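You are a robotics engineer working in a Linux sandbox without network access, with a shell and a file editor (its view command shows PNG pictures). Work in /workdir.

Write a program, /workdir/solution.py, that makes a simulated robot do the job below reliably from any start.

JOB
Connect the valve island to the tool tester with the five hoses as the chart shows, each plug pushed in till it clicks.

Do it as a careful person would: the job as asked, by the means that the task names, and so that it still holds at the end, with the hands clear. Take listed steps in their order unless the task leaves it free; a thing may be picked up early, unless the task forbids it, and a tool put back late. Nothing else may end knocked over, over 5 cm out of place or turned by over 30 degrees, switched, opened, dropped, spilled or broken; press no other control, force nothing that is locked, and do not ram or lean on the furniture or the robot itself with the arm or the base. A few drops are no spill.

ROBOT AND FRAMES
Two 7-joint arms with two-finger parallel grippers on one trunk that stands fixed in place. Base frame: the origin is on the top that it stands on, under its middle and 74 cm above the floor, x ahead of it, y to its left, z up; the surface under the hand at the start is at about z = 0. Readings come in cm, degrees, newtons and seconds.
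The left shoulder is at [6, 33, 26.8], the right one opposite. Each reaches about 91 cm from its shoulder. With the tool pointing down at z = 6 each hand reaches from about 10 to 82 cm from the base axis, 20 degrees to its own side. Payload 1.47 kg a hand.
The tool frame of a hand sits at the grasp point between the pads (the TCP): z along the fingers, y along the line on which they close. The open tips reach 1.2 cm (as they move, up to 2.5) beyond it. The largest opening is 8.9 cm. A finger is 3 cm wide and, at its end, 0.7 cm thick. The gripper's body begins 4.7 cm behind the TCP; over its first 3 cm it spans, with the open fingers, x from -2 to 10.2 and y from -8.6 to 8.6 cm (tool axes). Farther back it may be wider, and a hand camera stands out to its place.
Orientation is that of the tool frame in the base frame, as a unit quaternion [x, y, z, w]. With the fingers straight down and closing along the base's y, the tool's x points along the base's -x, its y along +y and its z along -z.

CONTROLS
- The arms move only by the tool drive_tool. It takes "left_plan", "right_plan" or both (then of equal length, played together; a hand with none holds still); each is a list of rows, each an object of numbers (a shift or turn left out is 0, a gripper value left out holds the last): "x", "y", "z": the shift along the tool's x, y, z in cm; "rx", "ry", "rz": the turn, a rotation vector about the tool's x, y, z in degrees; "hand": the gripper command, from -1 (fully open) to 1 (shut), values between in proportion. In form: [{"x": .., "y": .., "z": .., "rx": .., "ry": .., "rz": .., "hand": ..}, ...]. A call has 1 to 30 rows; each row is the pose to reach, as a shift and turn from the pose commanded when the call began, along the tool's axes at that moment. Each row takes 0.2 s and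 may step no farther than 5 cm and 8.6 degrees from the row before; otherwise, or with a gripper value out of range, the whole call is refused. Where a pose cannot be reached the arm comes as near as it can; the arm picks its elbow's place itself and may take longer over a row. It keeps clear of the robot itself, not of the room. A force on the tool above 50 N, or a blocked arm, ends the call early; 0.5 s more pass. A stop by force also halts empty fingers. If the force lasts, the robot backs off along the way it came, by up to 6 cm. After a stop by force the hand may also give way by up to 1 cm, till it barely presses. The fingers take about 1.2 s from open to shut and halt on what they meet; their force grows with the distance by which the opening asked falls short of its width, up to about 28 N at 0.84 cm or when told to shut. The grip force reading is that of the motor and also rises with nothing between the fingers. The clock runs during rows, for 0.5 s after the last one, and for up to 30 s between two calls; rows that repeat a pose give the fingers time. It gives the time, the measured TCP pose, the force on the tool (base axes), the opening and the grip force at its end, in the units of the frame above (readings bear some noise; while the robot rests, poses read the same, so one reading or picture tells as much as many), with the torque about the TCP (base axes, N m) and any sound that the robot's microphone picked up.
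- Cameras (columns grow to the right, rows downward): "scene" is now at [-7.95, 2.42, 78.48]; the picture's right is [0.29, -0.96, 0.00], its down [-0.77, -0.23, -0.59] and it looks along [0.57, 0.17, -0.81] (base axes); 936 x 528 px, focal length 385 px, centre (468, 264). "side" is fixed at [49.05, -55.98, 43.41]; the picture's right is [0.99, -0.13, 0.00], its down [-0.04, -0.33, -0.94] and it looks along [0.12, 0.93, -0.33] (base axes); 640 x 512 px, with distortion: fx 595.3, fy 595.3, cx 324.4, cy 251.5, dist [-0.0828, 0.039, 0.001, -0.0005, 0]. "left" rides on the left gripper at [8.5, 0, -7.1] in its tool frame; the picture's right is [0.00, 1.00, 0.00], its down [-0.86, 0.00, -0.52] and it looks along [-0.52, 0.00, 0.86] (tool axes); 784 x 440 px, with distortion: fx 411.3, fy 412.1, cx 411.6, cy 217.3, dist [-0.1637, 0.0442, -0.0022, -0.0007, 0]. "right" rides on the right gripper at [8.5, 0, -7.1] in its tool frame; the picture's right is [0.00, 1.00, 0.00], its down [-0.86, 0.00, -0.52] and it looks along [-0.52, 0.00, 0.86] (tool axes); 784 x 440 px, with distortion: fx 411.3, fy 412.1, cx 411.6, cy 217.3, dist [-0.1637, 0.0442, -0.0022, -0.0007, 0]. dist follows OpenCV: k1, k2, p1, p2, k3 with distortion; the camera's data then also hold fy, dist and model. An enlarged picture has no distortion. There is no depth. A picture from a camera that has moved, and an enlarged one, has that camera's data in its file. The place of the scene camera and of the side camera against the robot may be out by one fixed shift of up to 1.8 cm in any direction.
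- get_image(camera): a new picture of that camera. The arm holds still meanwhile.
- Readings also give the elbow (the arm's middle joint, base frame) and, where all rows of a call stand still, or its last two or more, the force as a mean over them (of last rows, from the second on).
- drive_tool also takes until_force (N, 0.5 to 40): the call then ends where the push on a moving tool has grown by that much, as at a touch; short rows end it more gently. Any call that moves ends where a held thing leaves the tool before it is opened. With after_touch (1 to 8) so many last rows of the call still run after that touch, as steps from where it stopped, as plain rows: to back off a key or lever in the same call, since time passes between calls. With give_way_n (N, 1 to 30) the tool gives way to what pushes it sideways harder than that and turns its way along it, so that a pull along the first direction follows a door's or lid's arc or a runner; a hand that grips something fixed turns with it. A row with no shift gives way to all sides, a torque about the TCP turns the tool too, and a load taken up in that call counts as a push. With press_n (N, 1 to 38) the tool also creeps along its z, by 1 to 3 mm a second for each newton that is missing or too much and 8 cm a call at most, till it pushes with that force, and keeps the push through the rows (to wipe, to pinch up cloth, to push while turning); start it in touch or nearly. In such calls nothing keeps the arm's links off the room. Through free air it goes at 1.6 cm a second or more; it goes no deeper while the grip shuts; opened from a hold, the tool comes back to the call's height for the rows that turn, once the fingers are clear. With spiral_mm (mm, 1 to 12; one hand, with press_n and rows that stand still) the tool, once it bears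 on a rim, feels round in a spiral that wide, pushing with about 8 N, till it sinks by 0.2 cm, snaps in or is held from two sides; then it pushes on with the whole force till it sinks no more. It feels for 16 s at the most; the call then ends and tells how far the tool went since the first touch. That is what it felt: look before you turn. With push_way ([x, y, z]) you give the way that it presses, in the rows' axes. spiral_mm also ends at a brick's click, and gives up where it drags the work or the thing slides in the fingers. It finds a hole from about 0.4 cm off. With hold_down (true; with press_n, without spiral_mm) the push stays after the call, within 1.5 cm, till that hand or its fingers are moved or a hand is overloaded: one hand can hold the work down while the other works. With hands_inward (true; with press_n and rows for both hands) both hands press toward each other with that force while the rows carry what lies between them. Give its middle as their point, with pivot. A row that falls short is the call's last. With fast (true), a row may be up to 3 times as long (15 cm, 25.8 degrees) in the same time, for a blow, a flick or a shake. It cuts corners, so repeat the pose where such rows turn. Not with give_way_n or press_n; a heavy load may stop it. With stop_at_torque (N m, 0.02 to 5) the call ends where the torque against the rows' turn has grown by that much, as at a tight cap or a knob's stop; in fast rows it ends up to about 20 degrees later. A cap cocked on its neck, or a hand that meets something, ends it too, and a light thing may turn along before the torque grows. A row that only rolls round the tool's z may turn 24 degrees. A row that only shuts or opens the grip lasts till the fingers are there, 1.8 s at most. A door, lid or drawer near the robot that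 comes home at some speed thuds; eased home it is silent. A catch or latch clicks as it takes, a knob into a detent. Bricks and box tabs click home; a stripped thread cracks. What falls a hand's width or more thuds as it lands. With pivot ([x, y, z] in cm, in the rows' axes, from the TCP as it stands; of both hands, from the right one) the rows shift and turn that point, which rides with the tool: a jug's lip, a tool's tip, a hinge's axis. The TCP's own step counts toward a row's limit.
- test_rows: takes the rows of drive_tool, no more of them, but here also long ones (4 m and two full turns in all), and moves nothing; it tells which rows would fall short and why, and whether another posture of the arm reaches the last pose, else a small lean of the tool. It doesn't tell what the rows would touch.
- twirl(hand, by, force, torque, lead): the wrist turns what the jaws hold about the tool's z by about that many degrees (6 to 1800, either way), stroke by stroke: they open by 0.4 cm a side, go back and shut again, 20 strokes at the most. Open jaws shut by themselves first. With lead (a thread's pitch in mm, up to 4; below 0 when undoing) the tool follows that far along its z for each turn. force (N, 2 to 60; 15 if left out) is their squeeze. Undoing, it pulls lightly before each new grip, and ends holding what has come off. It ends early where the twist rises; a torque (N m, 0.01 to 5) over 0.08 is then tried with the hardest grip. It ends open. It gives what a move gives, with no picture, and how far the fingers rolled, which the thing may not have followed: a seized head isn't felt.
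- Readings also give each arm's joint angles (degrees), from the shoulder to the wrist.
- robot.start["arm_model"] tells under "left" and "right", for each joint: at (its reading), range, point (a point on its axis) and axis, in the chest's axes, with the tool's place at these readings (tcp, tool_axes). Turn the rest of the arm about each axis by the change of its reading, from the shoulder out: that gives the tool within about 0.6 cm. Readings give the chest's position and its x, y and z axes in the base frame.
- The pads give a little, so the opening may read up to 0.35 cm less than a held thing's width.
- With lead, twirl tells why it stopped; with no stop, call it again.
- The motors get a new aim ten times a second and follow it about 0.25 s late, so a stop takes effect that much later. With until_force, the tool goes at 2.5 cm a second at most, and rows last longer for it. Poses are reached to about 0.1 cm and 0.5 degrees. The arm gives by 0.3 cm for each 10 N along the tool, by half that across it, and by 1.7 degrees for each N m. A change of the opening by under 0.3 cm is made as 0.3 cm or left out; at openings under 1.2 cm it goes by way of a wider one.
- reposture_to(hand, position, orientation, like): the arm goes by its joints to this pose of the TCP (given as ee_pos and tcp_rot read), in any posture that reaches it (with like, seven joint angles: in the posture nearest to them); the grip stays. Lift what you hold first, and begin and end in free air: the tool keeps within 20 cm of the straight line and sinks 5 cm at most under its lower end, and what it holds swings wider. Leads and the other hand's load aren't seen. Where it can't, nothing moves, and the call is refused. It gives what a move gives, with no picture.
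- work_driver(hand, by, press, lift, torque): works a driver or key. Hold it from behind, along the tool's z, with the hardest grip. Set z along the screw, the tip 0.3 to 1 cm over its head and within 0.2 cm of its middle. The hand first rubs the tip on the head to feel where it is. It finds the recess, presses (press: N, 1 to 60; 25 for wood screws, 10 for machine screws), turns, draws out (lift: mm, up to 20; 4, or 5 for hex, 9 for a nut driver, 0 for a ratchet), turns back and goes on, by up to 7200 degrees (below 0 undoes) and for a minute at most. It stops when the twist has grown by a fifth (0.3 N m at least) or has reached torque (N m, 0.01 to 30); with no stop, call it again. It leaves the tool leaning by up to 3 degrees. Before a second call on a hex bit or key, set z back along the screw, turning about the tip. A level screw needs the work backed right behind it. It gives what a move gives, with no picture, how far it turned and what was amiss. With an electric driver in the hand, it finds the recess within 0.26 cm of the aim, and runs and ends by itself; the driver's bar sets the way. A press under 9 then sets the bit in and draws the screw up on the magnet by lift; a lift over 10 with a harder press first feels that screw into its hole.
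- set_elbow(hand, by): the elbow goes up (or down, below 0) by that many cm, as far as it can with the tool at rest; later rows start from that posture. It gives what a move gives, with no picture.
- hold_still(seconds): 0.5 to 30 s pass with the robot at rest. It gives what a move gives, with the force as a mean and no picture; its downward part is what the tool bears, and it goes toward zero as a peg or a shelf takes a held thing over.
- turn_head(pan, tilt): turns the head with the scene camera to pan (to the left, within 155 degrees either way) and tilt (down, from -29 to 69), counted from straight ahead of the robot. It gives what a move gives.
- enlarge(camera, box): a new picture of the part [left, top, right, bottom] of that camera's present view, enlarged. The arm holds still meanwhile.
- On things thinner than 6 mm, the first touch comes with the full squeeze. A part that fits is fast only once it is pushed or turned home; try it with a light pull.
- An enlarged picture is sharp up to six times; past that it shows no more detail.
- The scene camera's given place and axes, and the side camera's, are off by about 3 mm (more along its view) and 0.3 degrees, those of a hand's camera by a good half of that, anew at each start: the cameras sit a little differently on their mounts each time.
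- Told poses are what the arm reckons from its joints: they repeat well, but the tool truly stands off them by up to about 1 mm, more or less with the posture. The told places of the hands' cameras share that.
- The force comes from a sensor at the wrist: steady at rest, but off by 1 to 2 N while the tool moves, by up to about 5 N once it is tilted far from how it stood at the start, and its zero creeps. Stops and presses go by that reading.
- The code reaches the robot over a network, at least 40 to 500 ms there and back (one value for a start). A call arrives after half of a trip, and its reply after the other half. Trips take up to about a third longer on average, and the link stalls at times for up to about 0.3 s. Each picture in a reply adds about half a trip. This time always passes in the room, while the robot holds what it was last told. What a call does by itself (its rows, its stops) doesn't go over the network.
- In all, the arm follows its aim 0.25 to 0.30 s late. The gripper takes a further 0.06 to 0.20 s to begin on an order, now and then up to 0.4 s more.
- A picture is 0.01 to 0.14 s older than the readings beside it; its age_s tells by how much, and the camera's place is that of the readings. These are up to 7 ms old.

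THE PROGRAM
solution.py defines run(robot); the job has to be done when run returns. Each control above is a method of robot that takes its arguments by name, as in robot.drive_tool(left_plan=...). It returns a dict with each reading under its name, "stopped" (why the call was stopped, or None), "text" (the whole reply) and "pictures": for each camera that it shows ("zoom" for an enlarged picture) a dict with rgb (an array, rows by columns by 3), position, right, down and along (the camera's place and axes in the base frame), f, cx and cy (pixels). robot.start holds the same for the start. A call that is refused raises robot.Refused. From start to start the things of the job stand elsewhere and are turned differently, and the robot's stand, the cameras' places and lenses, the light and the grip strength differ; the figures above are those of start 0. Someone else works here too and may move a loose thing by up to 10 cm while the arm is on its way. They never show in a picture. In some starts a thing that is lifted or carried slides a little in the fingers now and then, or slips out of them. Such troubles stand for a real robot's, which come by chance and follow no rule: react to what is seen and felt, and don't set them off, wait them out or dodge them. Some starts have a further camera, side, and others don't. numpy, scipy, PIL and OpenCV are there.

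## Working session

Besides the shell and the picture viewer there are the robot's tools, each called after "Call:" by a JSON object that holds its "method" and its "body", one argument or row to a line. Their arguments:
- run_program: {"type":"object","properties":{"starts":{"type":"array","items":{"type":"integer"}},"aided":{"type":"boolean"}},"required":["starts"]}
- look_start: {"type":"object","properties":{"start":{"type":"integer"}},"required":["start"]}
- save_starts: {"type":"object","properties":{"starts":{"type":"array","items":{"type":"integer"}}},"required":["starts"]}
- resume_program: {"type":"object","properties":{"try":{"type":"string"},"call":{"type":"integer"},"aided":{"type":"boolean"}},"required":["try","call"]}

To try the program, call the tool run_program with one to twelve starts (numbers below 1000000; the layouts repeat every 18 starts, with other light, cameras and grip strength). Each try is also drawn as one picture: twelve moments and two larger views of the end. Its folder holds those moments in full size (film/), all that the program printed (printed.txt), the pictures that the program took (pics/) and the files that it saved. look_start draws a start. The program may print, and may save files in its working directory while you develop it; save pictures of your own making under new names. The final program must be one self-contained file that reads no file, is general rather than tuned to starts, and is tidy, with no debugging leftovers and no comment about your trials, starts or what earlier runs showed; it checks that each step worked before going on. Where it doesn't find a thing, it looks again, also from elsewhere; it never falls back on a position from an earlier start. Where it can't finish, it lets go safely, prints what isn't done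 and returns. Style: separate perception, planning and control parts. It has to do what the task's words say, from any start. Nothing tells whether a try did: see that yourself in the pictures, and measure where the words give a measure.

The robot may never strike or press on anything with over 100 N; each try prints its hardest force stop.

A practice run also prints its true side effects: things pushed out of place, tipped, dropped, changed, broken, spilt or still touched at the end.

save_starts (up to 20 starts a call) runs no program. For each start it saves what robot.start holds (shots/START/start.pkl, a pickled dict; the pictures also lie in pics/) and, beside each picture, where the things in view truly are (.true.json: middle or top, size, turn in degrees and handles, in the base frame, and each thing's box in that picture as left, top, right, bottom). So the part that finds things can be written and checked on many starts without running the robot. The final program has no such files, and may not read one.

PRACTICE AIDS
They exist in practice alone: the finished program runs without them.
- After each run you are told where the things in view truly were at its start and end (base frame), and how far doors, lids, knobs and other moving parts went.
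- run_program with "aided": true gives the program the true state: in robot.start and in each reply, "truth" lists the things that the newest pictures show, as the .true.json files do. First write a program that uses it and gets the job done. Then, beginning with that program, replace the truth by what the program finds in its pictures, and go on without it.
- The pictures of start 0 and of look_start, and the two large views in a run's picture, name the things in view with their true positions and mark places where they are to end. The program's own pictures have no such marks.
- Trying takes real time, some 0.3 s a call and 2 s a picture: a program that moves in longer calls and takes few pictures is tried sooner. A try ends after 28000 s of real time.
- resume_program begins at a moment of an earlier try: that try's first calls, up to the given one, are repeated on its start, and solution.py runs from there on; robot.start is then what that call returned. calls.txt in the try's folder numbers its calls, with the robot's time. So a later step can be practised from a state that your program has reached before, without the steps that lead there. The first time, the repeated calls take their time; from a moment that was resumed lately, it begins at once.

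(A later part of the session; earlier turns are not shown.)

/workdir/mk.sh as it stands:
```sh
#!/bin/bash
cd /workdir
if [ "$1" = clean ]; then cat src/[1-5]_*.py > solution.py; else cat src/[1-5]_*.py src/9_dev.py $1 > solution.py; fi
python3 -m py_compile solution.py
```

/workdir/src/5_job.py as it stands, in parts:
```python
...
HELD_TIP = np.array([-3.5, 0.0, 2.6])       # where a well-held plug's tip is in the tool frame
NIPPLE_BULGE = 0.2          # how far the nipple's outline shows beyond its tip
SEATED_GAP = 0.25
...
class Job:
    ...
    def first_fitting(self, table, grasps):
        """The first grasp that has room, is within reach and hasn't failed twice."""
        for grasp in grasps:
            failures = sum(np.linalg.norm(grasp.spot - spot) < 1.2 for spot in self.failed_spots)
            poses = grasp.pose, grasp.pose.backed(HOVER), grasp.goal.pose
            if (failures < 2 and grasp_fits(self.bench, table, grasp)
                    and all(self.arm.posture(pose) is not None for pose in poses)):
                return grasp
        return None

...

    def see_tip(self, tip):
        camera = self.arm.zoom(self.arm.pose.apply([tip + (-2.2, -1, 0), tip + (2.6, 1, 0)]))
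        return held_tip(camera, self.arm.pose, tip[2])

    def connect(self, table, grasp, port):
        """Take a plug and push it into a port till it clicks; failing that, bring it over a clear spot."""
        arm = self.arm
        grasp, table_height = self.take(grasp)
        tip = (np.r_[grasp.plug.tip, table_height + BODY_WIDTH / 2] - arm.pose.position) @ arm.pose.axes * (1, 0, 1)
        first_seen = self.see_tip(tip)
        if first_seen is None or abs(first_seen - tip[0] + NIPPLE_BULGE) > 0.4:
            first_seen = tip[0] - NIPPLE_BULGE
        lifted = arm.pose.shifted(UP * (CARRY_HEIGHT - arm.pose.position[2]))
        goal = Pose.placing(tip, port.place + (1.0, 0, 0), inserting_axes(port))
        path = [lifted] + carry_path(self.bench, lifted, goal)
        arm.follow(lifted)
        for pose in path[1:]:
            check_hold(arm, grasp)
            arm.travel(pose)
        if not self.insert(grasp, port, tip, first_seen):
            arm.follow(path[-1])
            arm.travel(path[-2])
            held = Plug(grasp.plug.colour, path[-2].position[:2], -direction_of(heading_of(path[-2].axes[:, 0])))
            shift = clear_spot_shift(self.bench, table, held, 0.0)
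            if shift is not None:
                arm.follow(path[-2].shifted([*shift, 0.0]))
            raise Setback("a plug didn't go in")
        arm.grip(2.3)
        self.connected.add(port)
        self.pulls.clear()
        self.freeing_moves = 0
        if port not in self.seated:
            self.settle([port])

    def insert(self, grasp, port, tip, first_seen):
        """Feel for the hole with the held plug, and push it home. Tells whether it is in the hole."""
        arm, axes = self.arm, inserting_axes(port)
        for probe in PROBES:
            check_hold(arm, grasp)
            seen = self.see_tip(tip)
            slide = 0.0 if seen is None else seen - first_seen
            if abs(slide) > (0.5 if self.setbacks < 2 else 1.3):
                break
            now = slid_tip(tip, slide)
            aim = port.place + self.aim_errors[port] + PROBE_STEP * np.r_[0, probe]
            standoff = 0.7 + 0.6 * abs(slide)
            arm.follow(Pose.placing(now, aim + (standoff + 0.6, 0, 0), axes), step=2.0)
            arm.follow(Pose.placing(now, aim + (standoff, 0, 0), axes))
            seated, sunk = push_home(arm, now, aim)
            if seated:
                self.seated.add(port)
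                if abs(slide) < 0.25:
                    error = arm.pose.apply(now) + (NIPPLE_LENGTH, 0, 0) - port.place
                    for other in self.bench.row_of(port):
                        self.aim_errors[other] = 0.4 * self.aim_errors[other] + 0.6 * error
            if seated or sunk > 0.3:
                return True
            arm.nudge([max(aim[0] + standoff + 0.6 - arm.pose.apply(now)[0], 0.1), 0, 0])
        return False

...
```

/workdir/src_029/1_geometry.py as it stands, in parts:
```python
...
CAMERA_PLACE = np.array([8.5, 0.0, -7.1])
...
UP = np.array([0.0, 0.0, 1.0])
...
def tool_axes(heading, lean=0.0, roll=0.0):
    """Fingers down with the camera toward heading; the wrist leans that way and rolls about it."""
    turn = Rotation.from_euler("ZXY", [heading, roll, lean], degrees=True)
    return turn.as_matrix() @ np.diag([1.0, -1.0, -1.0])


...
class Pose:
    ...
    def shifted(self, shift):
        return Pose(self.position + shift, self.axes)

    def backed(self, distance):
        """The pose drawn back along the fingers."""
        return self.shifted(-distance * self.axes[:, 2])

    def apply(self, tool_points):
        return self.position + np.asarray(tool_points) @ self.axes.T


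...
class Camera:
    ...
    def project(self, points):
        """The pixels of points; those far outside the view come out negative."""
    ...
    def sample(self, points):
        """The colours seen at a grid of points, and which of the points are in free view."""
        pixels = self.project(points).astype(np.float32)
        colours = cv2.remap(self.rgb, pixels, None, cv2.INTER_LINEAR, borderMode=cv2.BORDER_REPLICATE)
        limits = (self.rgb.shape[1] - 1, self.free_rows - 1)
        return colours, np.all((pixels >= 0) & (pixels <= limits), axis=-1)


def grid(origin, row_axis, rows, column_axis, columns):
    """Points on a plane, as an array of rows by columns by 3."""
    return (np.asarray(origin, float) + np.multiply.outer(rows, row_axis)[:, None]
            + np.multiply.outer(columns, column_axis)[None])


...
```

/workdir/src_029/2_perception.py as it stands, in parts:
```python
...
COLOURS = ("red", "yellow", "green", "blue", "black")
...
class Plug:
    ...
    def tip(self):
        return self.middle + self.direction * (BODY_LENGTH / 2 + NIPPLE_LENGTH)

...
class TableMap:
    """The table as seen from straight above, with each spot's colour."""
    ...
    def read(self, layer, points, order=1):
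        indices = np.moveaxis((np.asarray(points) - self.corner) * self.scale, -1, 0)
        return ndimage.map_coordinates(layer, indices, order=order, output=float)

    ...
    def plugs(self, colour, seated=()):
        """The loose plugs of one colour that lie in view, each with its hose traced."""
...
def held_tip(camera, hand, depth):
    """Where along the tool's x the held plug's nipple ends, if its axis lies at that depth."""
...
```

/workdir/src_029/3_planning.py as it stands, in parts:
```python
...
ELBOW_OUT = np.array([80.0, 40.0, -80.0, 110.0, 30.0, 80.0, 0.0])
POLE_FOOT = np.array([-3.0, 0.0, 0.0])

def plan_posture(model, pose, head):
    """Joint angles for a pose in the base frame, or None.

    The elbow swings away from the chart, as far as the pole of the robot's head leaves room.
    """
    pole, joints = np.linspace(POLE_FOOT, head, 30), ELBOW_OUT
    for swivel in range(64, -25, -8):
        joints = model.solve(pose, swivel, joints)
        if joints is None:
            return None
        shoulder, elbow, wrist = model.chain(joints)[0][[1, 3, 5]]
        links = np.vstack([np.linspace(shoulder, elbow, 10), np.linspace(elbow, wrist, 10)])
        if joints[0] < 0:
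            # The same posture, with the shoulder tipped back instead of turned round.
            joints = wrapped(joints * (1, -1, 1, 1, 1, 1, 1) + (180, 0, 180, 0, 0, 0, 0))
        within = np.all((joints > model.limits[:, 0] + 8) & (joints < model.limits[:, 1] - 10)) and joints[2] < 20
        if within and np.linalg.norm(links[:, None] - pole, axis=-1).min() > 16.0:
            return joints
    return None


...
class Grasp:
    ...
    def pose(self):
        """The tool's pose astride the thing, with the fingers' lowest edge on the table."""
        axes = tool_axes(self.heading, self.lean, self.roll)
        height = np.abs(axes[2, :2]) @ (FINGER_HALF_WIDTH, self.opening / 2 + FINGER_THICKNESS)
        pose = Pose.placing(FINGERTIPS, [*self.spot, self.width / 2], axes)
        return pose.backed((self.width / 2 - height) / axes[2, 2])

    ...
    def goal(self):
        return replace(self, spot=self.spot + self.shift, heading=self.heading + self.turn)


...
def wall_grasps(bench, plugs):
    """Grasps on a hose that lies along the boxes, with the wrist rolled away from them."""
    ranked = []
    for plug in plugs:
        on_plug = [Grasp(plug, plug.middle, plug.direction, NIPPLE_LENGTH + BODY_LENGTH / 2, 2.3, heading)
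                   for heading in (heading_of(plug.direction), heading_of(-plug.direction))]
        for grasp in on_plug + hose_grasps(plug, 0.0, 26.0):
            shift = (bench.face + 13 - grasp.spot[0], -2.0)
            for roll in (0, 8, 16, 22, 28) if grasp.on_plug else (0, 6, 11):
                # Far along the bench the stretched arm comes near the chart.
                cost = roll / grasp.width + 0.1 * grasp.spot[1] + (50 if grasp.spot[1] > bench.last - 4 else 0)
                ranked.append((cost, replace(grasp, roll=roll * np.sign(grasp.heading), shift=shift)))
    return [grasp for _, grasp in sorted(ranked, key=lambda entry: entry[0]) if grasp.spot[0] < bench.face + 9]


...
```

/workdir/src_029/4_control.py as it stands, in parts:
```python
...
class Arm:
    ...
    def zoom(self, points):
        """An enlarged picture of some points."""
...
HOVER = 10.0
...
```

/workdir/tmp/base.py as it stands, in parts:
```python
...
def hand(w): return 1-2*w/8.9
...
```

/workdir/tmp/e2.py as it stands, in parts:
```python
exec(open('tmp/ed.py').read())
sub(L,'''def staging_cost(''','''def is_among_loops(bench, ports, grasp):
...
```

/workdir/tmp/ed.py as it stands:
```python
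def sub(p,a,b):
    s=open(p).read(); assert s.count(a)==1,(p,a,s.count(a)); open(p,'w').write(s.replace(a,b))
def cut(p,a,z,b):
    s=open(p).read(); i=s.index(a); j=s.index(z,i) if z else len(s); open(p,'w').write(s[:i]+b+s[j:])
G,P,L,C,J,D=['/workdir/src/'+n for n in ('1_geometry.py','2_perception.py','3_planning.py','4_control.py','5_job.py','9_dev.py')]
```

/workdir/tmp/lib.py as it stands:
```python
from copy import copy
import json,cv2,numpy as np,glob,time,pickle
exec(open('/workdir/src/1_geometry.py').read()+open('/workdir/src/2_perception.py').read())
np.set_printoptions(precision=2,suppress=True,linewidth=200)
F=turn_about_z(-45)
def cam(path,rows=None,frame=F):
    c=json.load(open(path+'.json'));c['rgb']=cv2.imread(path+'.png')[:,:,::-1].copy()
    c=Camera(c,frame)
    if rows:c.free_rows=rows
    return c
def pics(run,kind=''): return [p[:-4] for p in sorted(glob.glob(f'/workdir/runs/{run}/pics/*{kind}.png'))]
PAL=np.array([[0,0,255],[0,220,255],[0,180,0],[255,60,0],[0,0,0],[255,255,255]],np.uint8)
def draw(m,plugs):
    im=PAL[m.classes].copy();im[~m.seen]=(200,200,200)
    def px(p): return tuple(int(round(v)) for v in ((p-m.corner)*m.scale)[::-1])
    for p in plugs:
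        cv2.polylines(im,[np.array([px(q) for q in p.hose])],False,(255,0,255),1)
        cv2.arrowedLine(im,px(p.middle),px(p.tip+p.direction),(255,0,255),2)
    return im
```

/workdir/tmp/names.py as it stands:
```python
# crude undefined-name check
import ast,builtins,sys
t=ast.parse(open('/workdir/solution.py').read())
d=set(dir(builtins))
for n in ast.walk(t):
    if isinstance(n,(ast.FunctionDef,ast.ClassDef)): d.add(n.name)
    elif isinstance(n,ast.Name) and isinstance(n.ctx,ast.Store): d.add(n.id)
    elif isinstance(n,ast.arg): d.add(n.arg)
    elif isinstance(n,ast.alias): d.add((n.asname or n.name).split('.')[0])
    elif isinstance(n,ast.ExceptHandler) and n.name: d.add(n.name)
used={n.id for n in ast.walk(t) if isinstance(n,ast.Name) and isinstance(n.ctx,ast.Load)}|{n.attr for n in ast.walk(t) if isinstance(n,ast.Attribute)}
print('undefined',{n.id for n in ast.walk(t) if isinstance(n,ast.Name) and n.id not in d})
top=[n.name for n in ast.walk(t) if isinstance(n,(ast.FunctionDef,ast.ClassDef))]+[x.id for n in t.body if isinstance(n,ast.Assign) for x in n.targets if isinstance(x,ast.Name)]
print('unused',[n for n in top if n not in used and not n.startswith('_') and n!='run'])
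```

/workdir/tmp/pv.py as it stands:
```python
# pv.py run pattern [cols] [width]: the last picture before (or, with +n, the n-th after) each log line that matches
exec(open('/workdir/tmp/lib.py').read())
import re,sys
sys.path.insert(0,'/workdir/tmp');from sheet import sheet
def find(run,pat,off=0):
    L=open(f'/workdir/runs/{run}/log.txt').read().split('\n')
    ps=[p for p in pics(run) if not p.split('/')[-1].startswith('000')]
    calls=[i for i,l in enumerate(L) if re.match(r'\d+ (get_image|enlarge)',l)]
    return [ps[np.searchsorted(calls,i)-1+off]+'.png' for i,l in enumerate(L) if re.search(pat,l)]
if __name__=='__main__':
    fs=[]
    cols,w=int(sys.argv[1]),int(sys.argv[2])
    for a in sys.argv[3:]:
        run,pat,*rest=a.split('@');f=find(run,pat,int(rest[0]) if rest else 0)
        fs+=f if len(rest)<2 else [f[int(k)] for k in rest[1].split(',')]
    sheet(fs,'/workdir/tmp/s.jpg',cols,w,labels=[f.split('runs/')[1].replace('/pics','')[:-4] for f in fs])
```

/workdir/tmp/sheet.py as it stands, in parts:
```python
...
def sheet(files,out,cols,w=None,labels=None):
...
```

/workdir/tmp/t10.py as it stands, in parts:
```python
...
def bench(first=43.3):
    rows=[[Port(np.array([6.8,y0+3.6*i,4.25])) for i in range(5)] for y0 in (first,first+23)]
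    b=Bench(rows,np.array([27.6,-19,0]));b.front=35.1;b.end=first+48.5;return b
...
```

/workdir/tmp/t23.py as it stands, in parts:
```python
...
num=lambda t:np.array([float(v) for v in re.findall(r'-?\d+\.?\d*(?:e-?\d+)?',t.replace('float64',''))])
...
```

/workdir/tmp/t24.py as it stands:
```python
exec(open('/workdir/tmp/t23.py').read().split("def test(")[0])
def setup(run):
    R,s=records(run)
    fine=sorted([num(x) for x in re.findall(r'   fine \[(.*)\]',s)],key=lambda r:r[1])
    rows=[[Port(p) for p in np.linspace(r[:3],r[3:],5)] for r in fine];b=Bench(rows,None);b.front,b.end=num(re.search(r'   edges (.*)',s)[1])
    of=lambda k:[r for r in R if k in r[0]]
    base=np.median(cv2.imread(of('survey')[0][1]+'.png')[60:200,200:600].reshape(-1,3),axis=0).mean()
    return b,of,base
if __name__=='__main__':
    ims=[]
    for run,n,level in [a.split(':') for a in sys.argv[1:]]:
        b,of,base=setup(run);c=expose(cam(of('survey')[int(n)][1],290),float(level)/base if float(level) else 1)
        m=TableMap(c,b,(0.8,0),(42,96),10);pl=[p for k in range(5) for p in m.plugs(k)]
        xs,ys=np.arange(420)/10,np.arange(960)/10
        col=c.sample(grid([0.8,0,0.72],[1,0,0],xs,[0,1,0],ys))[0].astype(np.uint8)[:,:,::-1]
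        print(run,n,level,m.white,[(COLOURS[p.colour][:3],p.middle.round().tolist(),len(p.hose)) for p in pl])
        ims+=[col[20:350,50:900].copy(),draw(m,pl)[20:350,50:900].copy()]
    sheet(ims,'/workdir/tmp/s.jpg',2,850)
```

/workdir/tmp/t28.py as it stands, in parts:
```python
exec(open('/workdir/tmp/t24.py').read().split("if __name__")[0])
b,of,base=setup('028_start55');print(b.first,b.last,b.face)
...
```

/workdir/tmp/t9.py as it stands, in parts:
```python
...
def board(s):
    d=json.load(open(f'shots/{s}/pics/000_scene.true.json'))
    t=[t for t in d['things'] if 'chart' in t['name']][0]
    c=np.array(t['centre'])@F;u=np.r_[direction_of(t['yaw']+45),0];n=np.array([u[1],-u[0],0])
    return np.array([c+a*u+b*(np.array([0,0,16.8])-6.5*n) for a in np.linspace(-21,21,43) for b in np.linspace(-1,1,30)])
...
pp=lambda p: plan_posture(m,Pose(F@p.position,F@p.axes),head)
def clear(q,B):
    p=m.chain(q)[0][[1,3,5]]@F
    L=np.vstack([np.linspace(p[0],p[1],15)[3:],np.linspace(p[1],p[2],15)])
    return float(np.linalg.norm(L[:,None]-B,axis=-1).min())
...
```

```bash
cd /workdir && cat > tmp/t31.py <<'EOF'
exec(open("/workdir/tmp/t9.py").read().rsplit("if __name__",1)[0])
Bs={L:board(L) for L in (9,8,4,0)}
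for spot,roll in (((10,84.4),16),((10,84.4),8),((8,88),22),((19.8,82.4),0),((18.8,80.4),0),((18.8,84),0),((18.8,76),0)):
    g=Grasp(Plug(0,np.array(spot),np.array([0,1.])),np.array(spot,float),np.array([0,1.]),2.7,2.3,90,roll=roll)
    o=[]
    for p in (g.pose,g.pose.backed(10),g.pose.shifted(UP*11)):
        q=pp(p);o.append('None' if q is None else 'e%d '%q[3]+' '.join('%.1f'%clear(q,B) for B in Bs.values()))
    print(spot,roll,o)
EOF
python3 tmp/t31.py;  grep -n -A32 "take yellow \[10.9" runs/032_start156/log.txt | cut -c1-210 | grep -v plugs | head -34
```

```text
(10, 84.4) 16 ['e64 6.9 2.8 4.5 7.0', 'e51 6.4 2.5 4.0 6.3', 'e59 6.8 2.8 4.4 6.8']
(10, 84.4) 8 ['e72 7.2 3.0 4.8 7.4', 'e65 7.1 3.0 4.7 7.2', 'e68 7.2 3.1 4.8 7.3']
(8, 88) 22 ['e44 4.8 1.6 2.6 4.7', 'None', 'e32 4.0 1.3 2.0 3.9']
(19.8, 82.4) 0 ['e65 7.4 3.2 5.0 7.6', 'e61 7.4 3.2 5.0 7.4', 'e60 7.3 3.2 4.9 7.4']
(18.8, 80.4) 0 ['e74 8.2 3.8 5.6 8.3', 'e71 8.2 3.8 5.6 8.3', 'e70 8.2 3.8 5.6 8.3']
(18.8, 84) 0 ['e62 6.9 2.8 4.5 7.0', 'e57 6.8 2.8 4.4 6.8', 'e57 6.8 2.8 4.4 6.8']
(18.8, 76) 0 ['e86 9.3 4.8 6.6 9.6', 'e83 9.3 4.9 6.6 9.6', 'e82 9.3 4.9 6.6 9.6']
221:## take yellow [10.91 20.91] r9.9 h83  HOIST
222-164 282.8 travel<look_again<g p [10.9  20.93 12.53] h84 F [-0.    0.14  0.8 ] w 2.4 q [40, -24, 17, 157, 9, 45, 88]
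223-165 get_image look<look_again<g<take
224-   again [-0.16 -0.2 ] dh 0.9
225-166 285.3 follow<take<g p [10.73 20.65  9.97] h84 F [0.07 0.07 0.7 ] w 1.73 q [40, -20, 18, 159, 10, 40, 89]
226-167 286.9 follow<touch_down<take p [10.85 20.68  4.08] h85 F [ 0.14 -0.14  0.7 ] w 1.73 q [38, -7, 20, 162, 7, 25, 92]
227-168 289.6 nudge<touch_down<take p [10.87 20.74  2.51] h85 F [-0.28 -0.    1.4 ] w 1.73 q  stopped in row 9 (left hand): the force on the tool changed by as much as was asked; the commanded pose now lies on 
228-169 290.7 nudge<touch_down<take p [10.85 20.76  2.61] h85 F [ 0.07 -0.07  0.8 ] w 1.73 q 
229-170 292.5 nudge<close_on<take p [10.84 20.75  2.6 ] h85 F [-0.05 -0.18  0.83] w 0.53 q 
230-171 293.9 follow<draw_aside<stage_one p [10.69 20.68  7.54] h84 F [ 0.21 -0.49  0.4 ] w 0.53 q [39, -15, 20, 161, 9, 34, 89]
231-172 295.3 travel<glide<draw_aside p [10.71 20.65 14.27] h85 F [ 0.14 -0.28  0.5 ] w 0.53 q [40, -27, 18, 156, 11, 49, 89]
232-173 296.8 travel<glide<draw_aside p [10.7  20.74 20.96] h87 F [ 0.21 -0.07  0.5 ] w 0.53 q [43, -32, 13, 149, 8, 63, 92]
233-174 298.2 travel<glide<draw_aside p [10.75 20.68 27.68] h88 F [-0.07 -0.07  0.2 ] w 0.53 q [33, -36, 19, 139, 11, 76, 89]
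234-175 REFUSED reposture_to travel<glide<draw_aside it found no way there; nothing moved
235-176 300.2 follow<travel<glide p [10.69 20.7  34.31] h90 F [-0.14  0.14  0.3 ] w 0.53 q [31, -35, 18, 127, 10, 86, 90]
236-177 REFUSED reposture_to travel<glide<draw_aside it found no way there; nothing moved
237-178 302.1 follow<travel<glide p [10.75 20.69 41.02] h91 F [ 0.14 -0.14  0.2 ] w 0.53 q [30, -32, 18, 114, 9, 96, 92]
238-179 REFUSED reposture_to travel<glide<draw_aside it found no way there; nothing moved
239-180 304.1 follow<travel<glide p [10.67 27.05 41.04] h91 F [-0.07 -0.21  0.3 ] w 0.53 q [27, -33, 11, 116, 6, 96, 84]
240-181 REFUSED reposture_to travel<glide<draw_aside it found no way there; nothing moved
241-182 306.1 follow<travel<glide p [10.72 33.25 41.11] h91 F [-0.07 -0.07  0.3 ] w 0.53 q [27, -31, 4, 115, 2, 95, 76]
242-183 REFUSED reposture_to travel<glide<draw_aside it found no way there; nothing moved
243-184 308.0 follow<travel<glide p [10.67 39.48 41.02] h91 F [0.  0.  0.4] w 0.53 q [24, -28, -1, 113, 0, 94, 69]
244-185 REFUSED reposture_to travel<glide<draw_aside it found no way there; nothing moved
245-186 310.0 follow<travel<glide p [10.49 45.81 41.07] h91 F [ 0.21 -0.07  0.3 ] w 0.53 q [22, -22, -6, 108, -2, 94, 62]
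246-187 REFUSED reposture_to travel<glide<draw_aside it found no way there; nothing moved
247-188 312.0 follow<travel<glide p [10.54 52.11 41.11] h90 F [-0.21  0.07  0.  ] w 0.53 q [20, -16, -11, 103, -3, 92, 54]
248-189 REFUSED reposture_to travel<glide<draw_aside it found no way there; nothing moved
249-190 313.9 follow<travel<glide p [10.47 58.31 41.01] h91 F [-0.07  0.07  0.6 ] w 0.53 q [17, -8, -16, 95, -2, 92, 46]
250-191 REFUSED reposture_to travel<glide<draw_aside it found no way there; nothing moved
251-192 315.7 follow<travel<glide p [10.5  53.08 38.83] h91 F [-0.14 -0.14  0.2 ] w 0.53 q [19, -16, -12, 107, -3, 88, 53]
252-193 REFUSED reposture_to travel<glide<draw_aside it found no way there; nothing moved
253-194 317.5 follow<travel<glide p [10.61 47.9  36.8 ] h91 F [-0.42  0.14  0.4 ] w 0.53 q [22, -22, -9, 115, -3, 86, 59]
```

```bash
cd /workdir && cat > tmp/e1.py <<'EOF'
exec(open('tmp/ed.py').read())
sub(L,'''    The elbow swings away from the chart, as far as the pole of the robot's head leaves room.
''','''    The elbow swings away from the chart, as far as the pole of the robot's head leaves room; for that it must be bent.
''')
sub(L,'''        if joints is None:
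            return None
        shoulder''','''        if joints is None or joints[3] < LEAST_ELBOW_BEND:
            return None
        shoulder''')
sub(L,'POLE_FOOT =','LEAST_ELBOW_BEND = 45.0\nPOLE_FOOT =')
sub(L,'heading=self.heading + self.turn)','heading=self.heading + self.turn, roll=0.0)')
sub(L,"shift = (bench.face + 13 - grasp.spot[0], -2.0)","shift = (bench.face + 13 - grasp.spot[0], -3.0)")
sub(J,'poses = grasp.pose, grasp.pose.backed(HOVER), grasp.goal.pose','poses = grasp.pose, grasp.pose.backed(HOVER), grasp.goal.pose, grasp.goal.pose.backed(HOVER)')
EOF
python3 tmp/e1.py; grep -n -A22 "take yellow \[24.7" runs/032_start112/log.txt | cut -c1-170 | grep -v plugs | head -60
```

```text
558:## take yellow [24.78 46.94] r3.5 h82  
559-399 498.8 travel<look_again<g p [24.98 48.56 12.55] h82 F [-0.21  0.35  0.7 ] w 2.31 q [84, 57, -87, 111, 61, 84, 14]
560-400 get_image look<look_again<g<take
562-   again [-0.17 -0.17] dh 0.0
563-401 500.6 follow<take<g p [24.85 48.08 10.19] h82 F [-0.14  0.14  0.5 ] w 2.6 q [84, 58, -84, 113, 63, 81, 13]
564-402 501.8 follow<touch_down<take p [24.66 47.28  4.2 ] h82 F [0.21 0.21 0.4 ] w 2.6 q [83, 61, -78, 116, 70, 76, 11]
565-403 504.2 nudge<touch_down<take p [24.66 47.07  2.66] h82 F [-0.21 -0.35  1.5 ] w 2.64 q  stopped in row 9 (left hand): the force on the tool changed by as much as wa
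566-404 505.1 nudge<touch_down<take p [24.66 47.07  2.78] h82 F [0.35 0.35 0.4 ] w 2.6 q 
567-405 506.5 nudge<close_on<take p [24.65 47.07  2.77] h82 F [0.1  0.23 0.55] w 1.45 q 
568-   tip [-3.46 -0.    2.59]
569-406 enlarge zoom<see_tip<g<connect
570-   held tip -4.160000000000029
571-407 507.8 follow<connect<g p [24.64 47.02 10.08] h82 F [0.21 0.35 0.  ] w 1.45 q [86, 57, -84, 115, 63, 80, 13]
572-408 510.4 travel<connect<g p [14.68 54.12 10.  ] h0 F [0.28 0.28 0.  ] w 1.45 q [86, 58, -88, 125, 55, 73, -76]
573-   tip [-3.46 -0.    2.59]
574-409 enlarge zoom<see_tip<g<insert
575-   held tip -4.200000000000028
576-410 511.3 follow<connect<g p [14.67 54.09  9.98] h-0 F [0.28 0.28 0.3 ] w 1.45 q [86, 57, -88, 124, 54, 73, -76]
577-411 513.9 travel<connect<g p [24.67 47.02 10.01] h82 F [-0.21  0.21  0.1 ] w 1.39 q [87, 63, -88, 114, 68, 85, 11]
578-412 514.7 follow<connect<g p [24.66 48.05  9.97] h82 F [-0.07  0.21  0.4 ] w 1.39 q [85, 64, -87, 113, 68, 85, 11]
579-   SETBACK a plug didn't go in
580-413 517.7 nudge<lay_down<let_go p [24.63 48.09  4.04] h82 F [0.35 0.07 0.1 ] w 1.39 q 
```

```bash
cd /workdir && python3 tmp/pv.py 3 560 '032_start112@take yellow \[24.78@0@0,1,2' '032_start112@plug didn.t go in@0@1,2,3'; grep -h "held tip" runs/032_start112/log.txt | awk '{printf "%.2f ",$3}'; echo;  grep -h "held tip" runs/028_start47/log.txt | awk '{printf "%.2f ",$3}'
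```

```text
-3.72 -3.78 -3.70 -3.64 -3.82 -3.78 -3.94 -4.00 -3.60 -3.52 -3.68 -3.66 -3.72 -3.62 -4.16 -4.20 -4.06 -4.08 -3.56 -3.50 -3.60 -3.62 
-3.62 -3.62 -3.54 -3.58 -3.72 -3.70 -3.56 -3.60 -3.72 -3.62 -3.92 -3.92 -4.00 -3.42 -3.38 -3.58 -3.58 -3.48 -3.60 -3.74 -3.76 Traceback (most recent call last):
  File "/workdir/tmp/pv.py", line 15, in <module>
    fs+=f if len(rest)<2 else [f[int(k)] for k in rest[1].split(',')]
                               ~^^^^^^^^
IndexError: list index out of range
```

View /workdir/tmp/s.jpg

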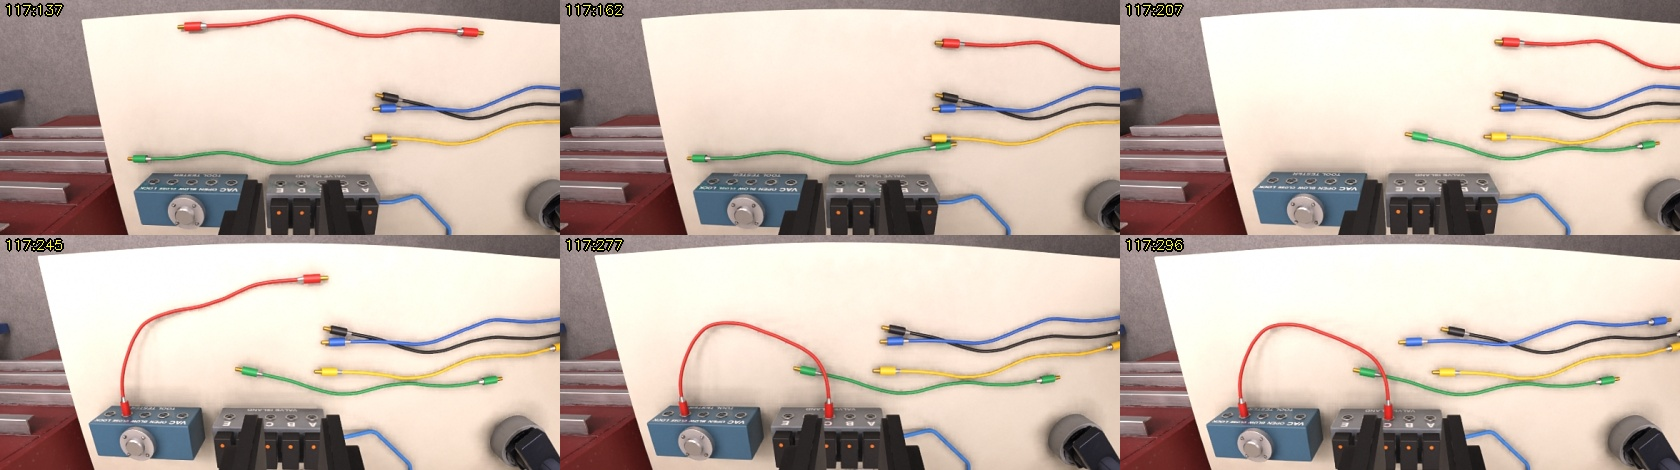

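```bash
cd /workdir && cat > tmp/t32.py <<'EOF'
exec(open('/workdir/tmp/t24.py').read().split("if __name__")[0])
ims=[]
for run in sys.argv[1:]:
    b,of,base=setup(run)
    for r in of('look_again'):
        k=COLOURS.index(r[2].split()[2]);v=num(r[2])
        if k!=1 or v[2]!=3.5: continue
        c=cam(r[1],290);m=TableMap(c,b,v[:2]-9,(18,18),22);P=m.plugs(k)
        col=c.sample(grid([*(v[:2]-9),0.72],[1,0,0],np.arange(396)/22,[0,1,0],np.arange(396)/22))[0].astype(np.uint8)[:,:,::-1].copy()
        for p in P:
            for t in (p.tip,p.middle+1.35*p.direction,p.middle-1.35*p.direction):
                n=p.direction[::-1]*(-1,1);cv2.line(col,*[tuple((((t+s*n)-m.corner)*22)[::-1].round().astype(int).tolist()) for s in (-1,1)],(255,0,255),1)
        ims+=[col[98:298,98:298].copy(),draw(m,[])[98:298,98:298].copy()]
sheet(ims,'/workdir/tmp/s.jpg',6,280)
EOF
python3 tmp/t32.py 032_start112 028_start47 032_start122 032_start156
```

```text
(no output)
```

View /workdir/tmp/s.jpg

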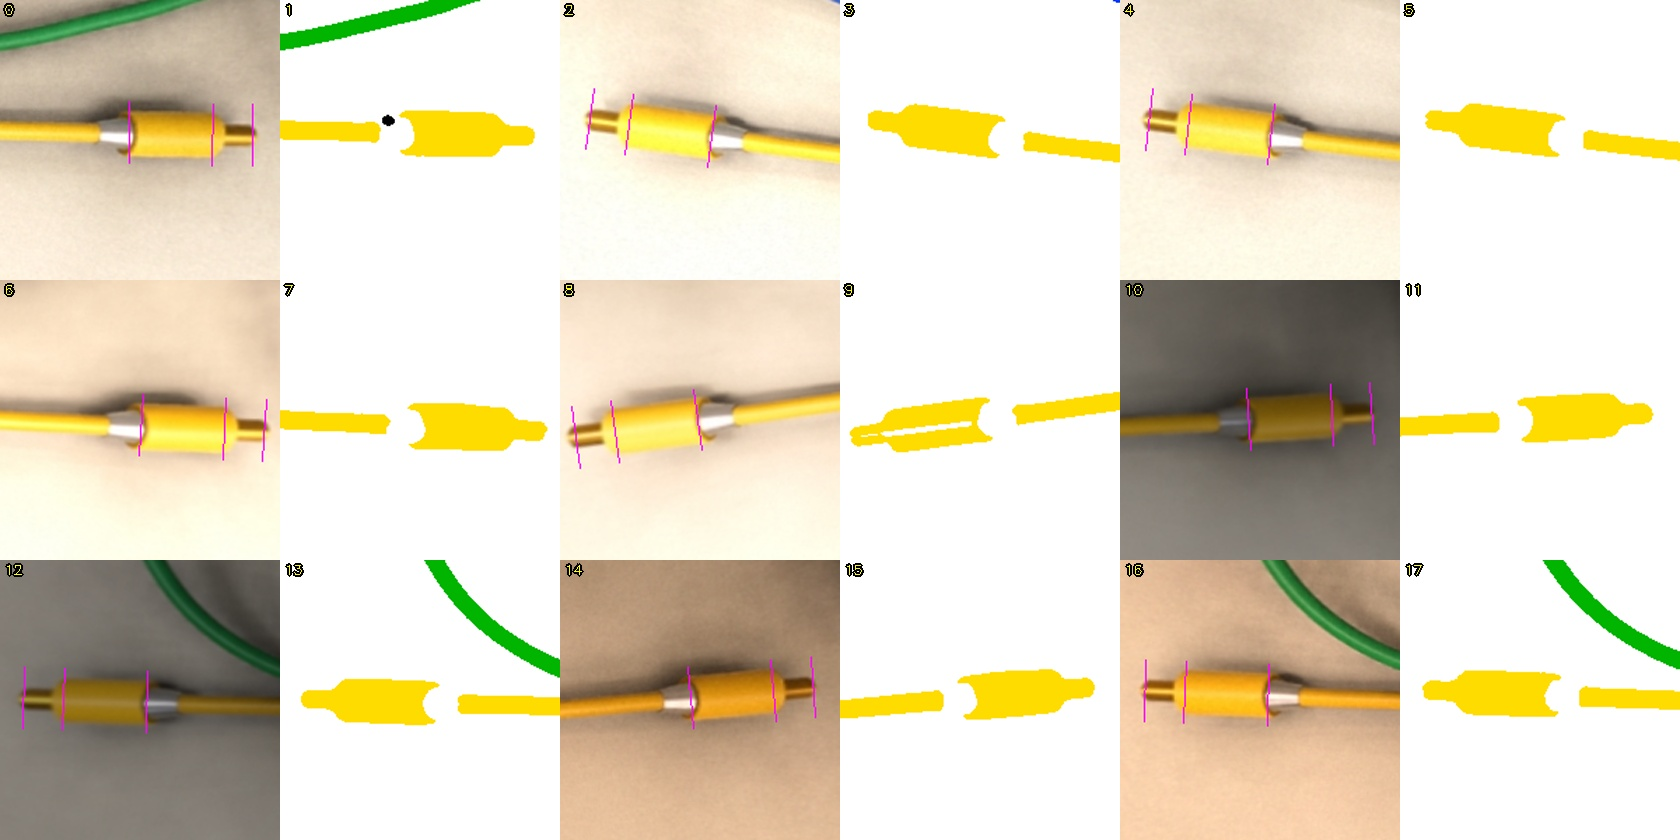

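```bash
cd /workdir && cat > tmp/t33.py <<'EOF'
exec(open('/workdir/tmp/t24.py').read().split("if __name__")[0])
ims=[]
for run,idx in (('032_start112',(0,6,7,14,15,16,18,19)),('028_start47',(10,11,12,13))):
    b,of,base=setup(run);R=of('see_tip')
    for i in idx:
        r=R[i];c=cam(r[1]);ax=tool_axes(r[3][1],8);hand=Pose(c.position-ax@CAMERA_PLACE,ax);t=held_tip(c,hand,2.6);im=cv2.imread(r[1]+'.png')
        if t: cv2.line(im,*[tuple(c.project(hand.apply([t,s,2.6])).astype(int).tolist()) for s in (-1,1)],(255,0,255),2)
        cv2.putText(im,str(t and round(t,2)),(10,60),0,1.5,(255,0,255),3);h,w=im.shape[:2];ims.append(im)
sheet(ims,'/workdir/tmp/s.jpg',4,420)
EOF
python3 tmp/t33.py
```

```text
(no output)
```

View /workdir/tmp/s.jpg

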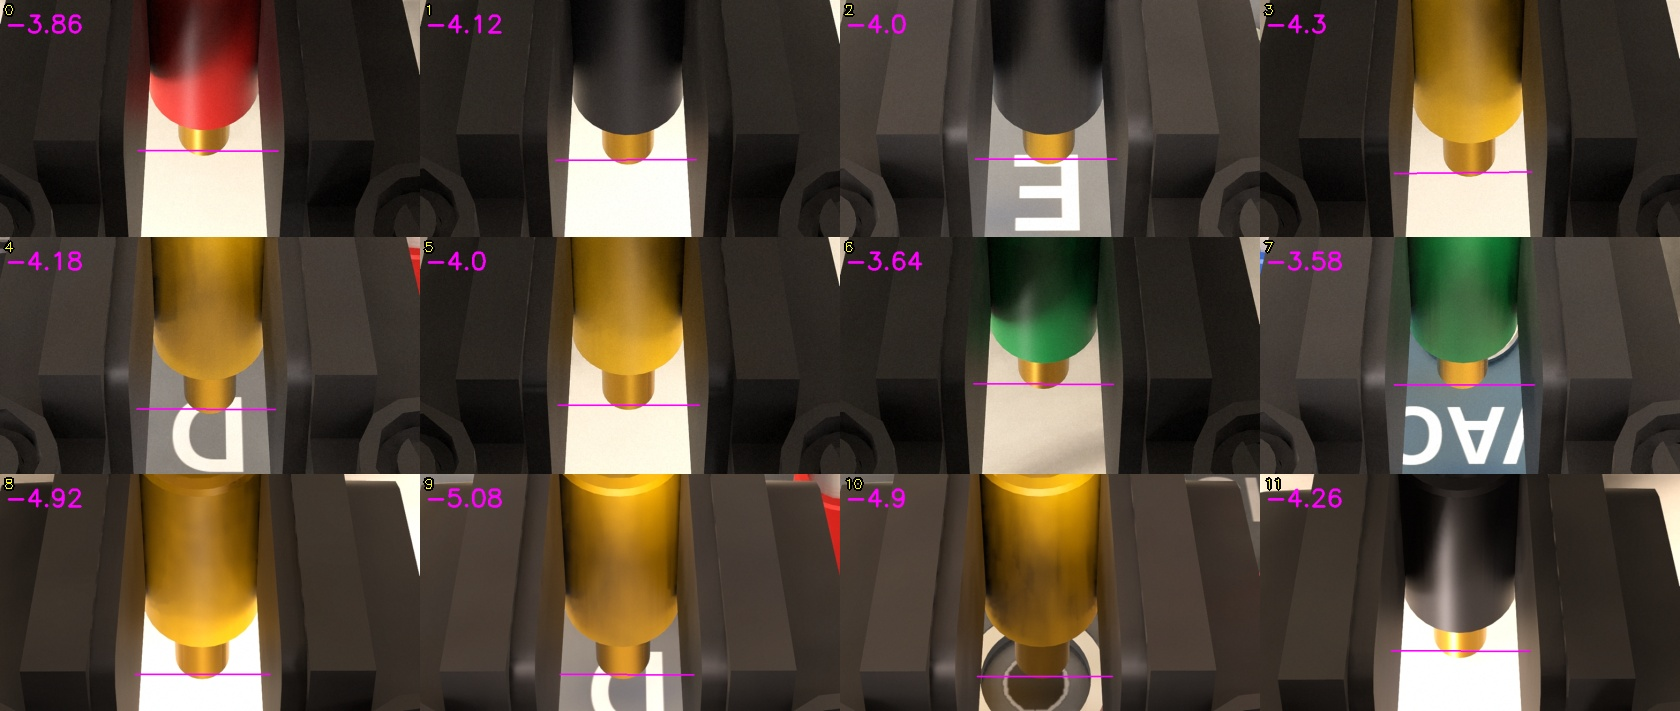

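```bash
cd /workdir && cat > tmp/t34.py <<'EOF'
import re,glob,numpy as np
np.set_printoptions(precision=2,suppress=True,linewidth=200)
num=lambda t:np.array([float(v) for v in re.findall(r'-?\d+\.?\d*(?:e-?\d+)?',t)])
D=[];tries=[]
for f in sorted(glob.glob('runs/02[368]*/log.txt')+glob.glob('runs/032*/log.txt')):
    rows=[];cur=None
    for l in open(f):
        if l.startswith('   port'): cur=dict(port=int(l.split()[1]),place=num(l)[1:],seen=[],n=0)
        elif cur is None: continue
        elif l.startswith('   tip'): cur['tip']=num(l)
        elif l.startswith('   held tip'): cur['seen'].append(np.nan if 'None' in l else float(l.split()[-1]))
        elif ' p [' in l:
            if 'snap' in l or 'click' in l: cur['snap']=1
            if 'holds_fast' not in l: cur['p']=num(re.search(r' p \[(.*?)\]',l)[1])
        elif l.startswith('   pushed'):
            cur['n']+=1
            if 'True' in l and len(cur['seen'])>1:
                c,s=np.cos(np.radians(8)),np.sin(np.radians(8));t=cur['tip']
                e=cur['p']+np.array([t[0]*c-t[2]*s,0,-t[0]*-s-t[2]*c])-cur['place']
                if cur['port']<7: rows.append((cur['port'],cur['seen'][0]-t[0]+.2,cur['seen'][-1]-cur['seen'][0],e[0],e[2],cur['n']))
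                tries.append(cur['n']);cur=None
    R=np.array(rows)
    if len(R)>4:
        R=R[~np.isnan(R).any(1)];R2=R.copy();R2[:,[1,3,4]]-=R[:,[1,3,4]].mean(0);D.append(np.c_[R2,R[:,1]])
D=np.vstack(D);D=D[np.abs(D[:,2])<.5];print(len(D),np.bincount(tries))
for k,n in((3,'x'),(4,'z')):
    A=np.c_[D[:,1],D[:,2],np.ones(len(D))];w=np.linalg.lstsq(A,D[:,k],rcond=None)[0];print(n,w,'sd %.3f -> %.3f'%(D[:,k].std(),(D[:,k]-A@w).std()))
for p in range(7): print(p,D[D[:,0]==p][:,1:].mean(0),D[D[:,0]==p][:,1:].std(0))
print(np.percentile(D[:,-1],[0,2,10,50,90,98,100]))
EOF
python3 tmp/t34.py
```

```text
193 [  0 249  17   8   1   0   0   0   0   0   1]
x [ 0.1  -0.19 -0.  ] sd 0.097 -> 0.095
z [0.66 0.14 0.  ] sd 0.098 -> 0.065
0 [ 0.05 -0.   -0.02  0.02  1.   -0.01] [0.07 0.07 0.11 0.05 0.   0.09]
1 [-0.04 -0.03 -0.03 -0.06  1.11 -0.1 ] [0.08 0.09 0.06 0.09 0.31 0.08]
2 [ 0.07 -0.02  0.01  0.04  1.11  0.01] [0.08 0.09 0.06 0.09 0.41 0.09]
3 [-0.11 -0.02  0.   -0.07  1.42 -0.17] [0.14 0.08 0.09 0.1  0.74 0.15]
4 [-0.    0.   -0.01  0.01  1.07 -0.06] [0.09 0.05 0.07 0.07 0.26 0.11]
5 [-0.02 -0.02  0.02  0.01  1.11 -0.08] [0.09 0.04 0.12 0.09 0.41 0.09]
6 [ 0.04  0.    0.03  0.05  1.18 -0.02] [0.09 0.07 0.13 0.11 0.54 0.09]
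[-0.45 -0.31 -0.21 -0.05  0.08  0.14  0.21]
```

```bash
cd /workdir && cat >> tmp/t34.py <<'EOF'
t=D[:,1]+D[:,2];w=np.polyfit(t,D[:,4],1);print('total only',w,(D[:,4]-np.polyval(w,t)).std(),'with .485:',(D[:,4]-.485*t).std(),'now:',(D[:,4]-.485*D[:,2]).std(),'both',(D[:,4]-.66*D[:,1]-.485*D[:,2]).std())
print('x with .4',(D[:,3]-.4*t).std())
M=np.array(M);print('run means dev,z',M.mean(0),M.std(0),np.corrcoef(M.T)[0,1],(M[:,1]-.485*M[:,0]).mean(),(M[:,1]-.485*M[:,0]).std())
EOF
sed -i 's/^D=\[\];/D=[];M=[];/; s/D.append(np.c_\[R2,R\[:,1\]\])/D.append(np.c_[R2,R[:,1]]);M.append([(R[:,1]+R[:,2]).mean(),R[:,4].mean()])/' tmp/t34.py; python3 tmp/t34.py | tail -3
```

```text
total only [0.49 0.01] 0.07175449162765332 with .485: 0.07175543784564767 now: 0.09811076398712612 both 0.06984041859233109
x with .4 0.11099623100114847
run means dev,z [-0.07 -1.09] [0.07 0.06] 0.3071144894599058 -1.058082616615852 0.06165561305516982
```

```bash
cd /workdir && cat > tmp/e1.py <<'EOF'
exec(open('tmp/ed.py').read())
cut(J,'    def see_tip(self, tip):','    def connect(','''    def see_slide(self, tip):
        """How far the held plug's tip shows off its reckoned place in the tool frame."""
        camera = self.arm.zoom(self.arm.pose.apply([tip + (-2.2, -1, 0), tip + (2.6, 1, 0)]))
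        seen = held_tip(camera, self.arm.pose, tip[2])
        return 0.0 if seen is None else seen + NIPPLE_BULGE - tip[0]

''')
cut(J,'        first_seen = self.see_tip(tip)\n','        lifted = arm.pose.shifted','')
sub(J,'self.insert(grasp, port, tip, first_seen)','self.insert(grasp, port, tip)')
sub(J,'def insert(self, grasp, port, tip, first_seen)','def insert(self, grasp, port, tip)')
sub(J,'''            seen = self.see_tip(tip)
            slide = 0.0 if seen is None else seen - first_seen
            if abs(slide) > (0.5 if''','''            slide = self.see_slide(tip)
            if abs(slide) > (0.6 if''')
sub(J,'NIPPLE_BULGE = 0.2          #','NIPPLE_BULGE = 0.26         #')
sub(J,'if abs(slide) < 0.25:','if abs(slide) < 0.3:')
sub(D,"'see_tip'","'see_slide'")
EOF
python3 tmp/e1.py; ./mk.sh && python3 tmp/names.py; awk 'length>120{print FILENAME":"FNR": "length}' src/[1-5]*.py; rm -rf src_033; cp -r src src_033
```

```text
undefined set()
unused []
```

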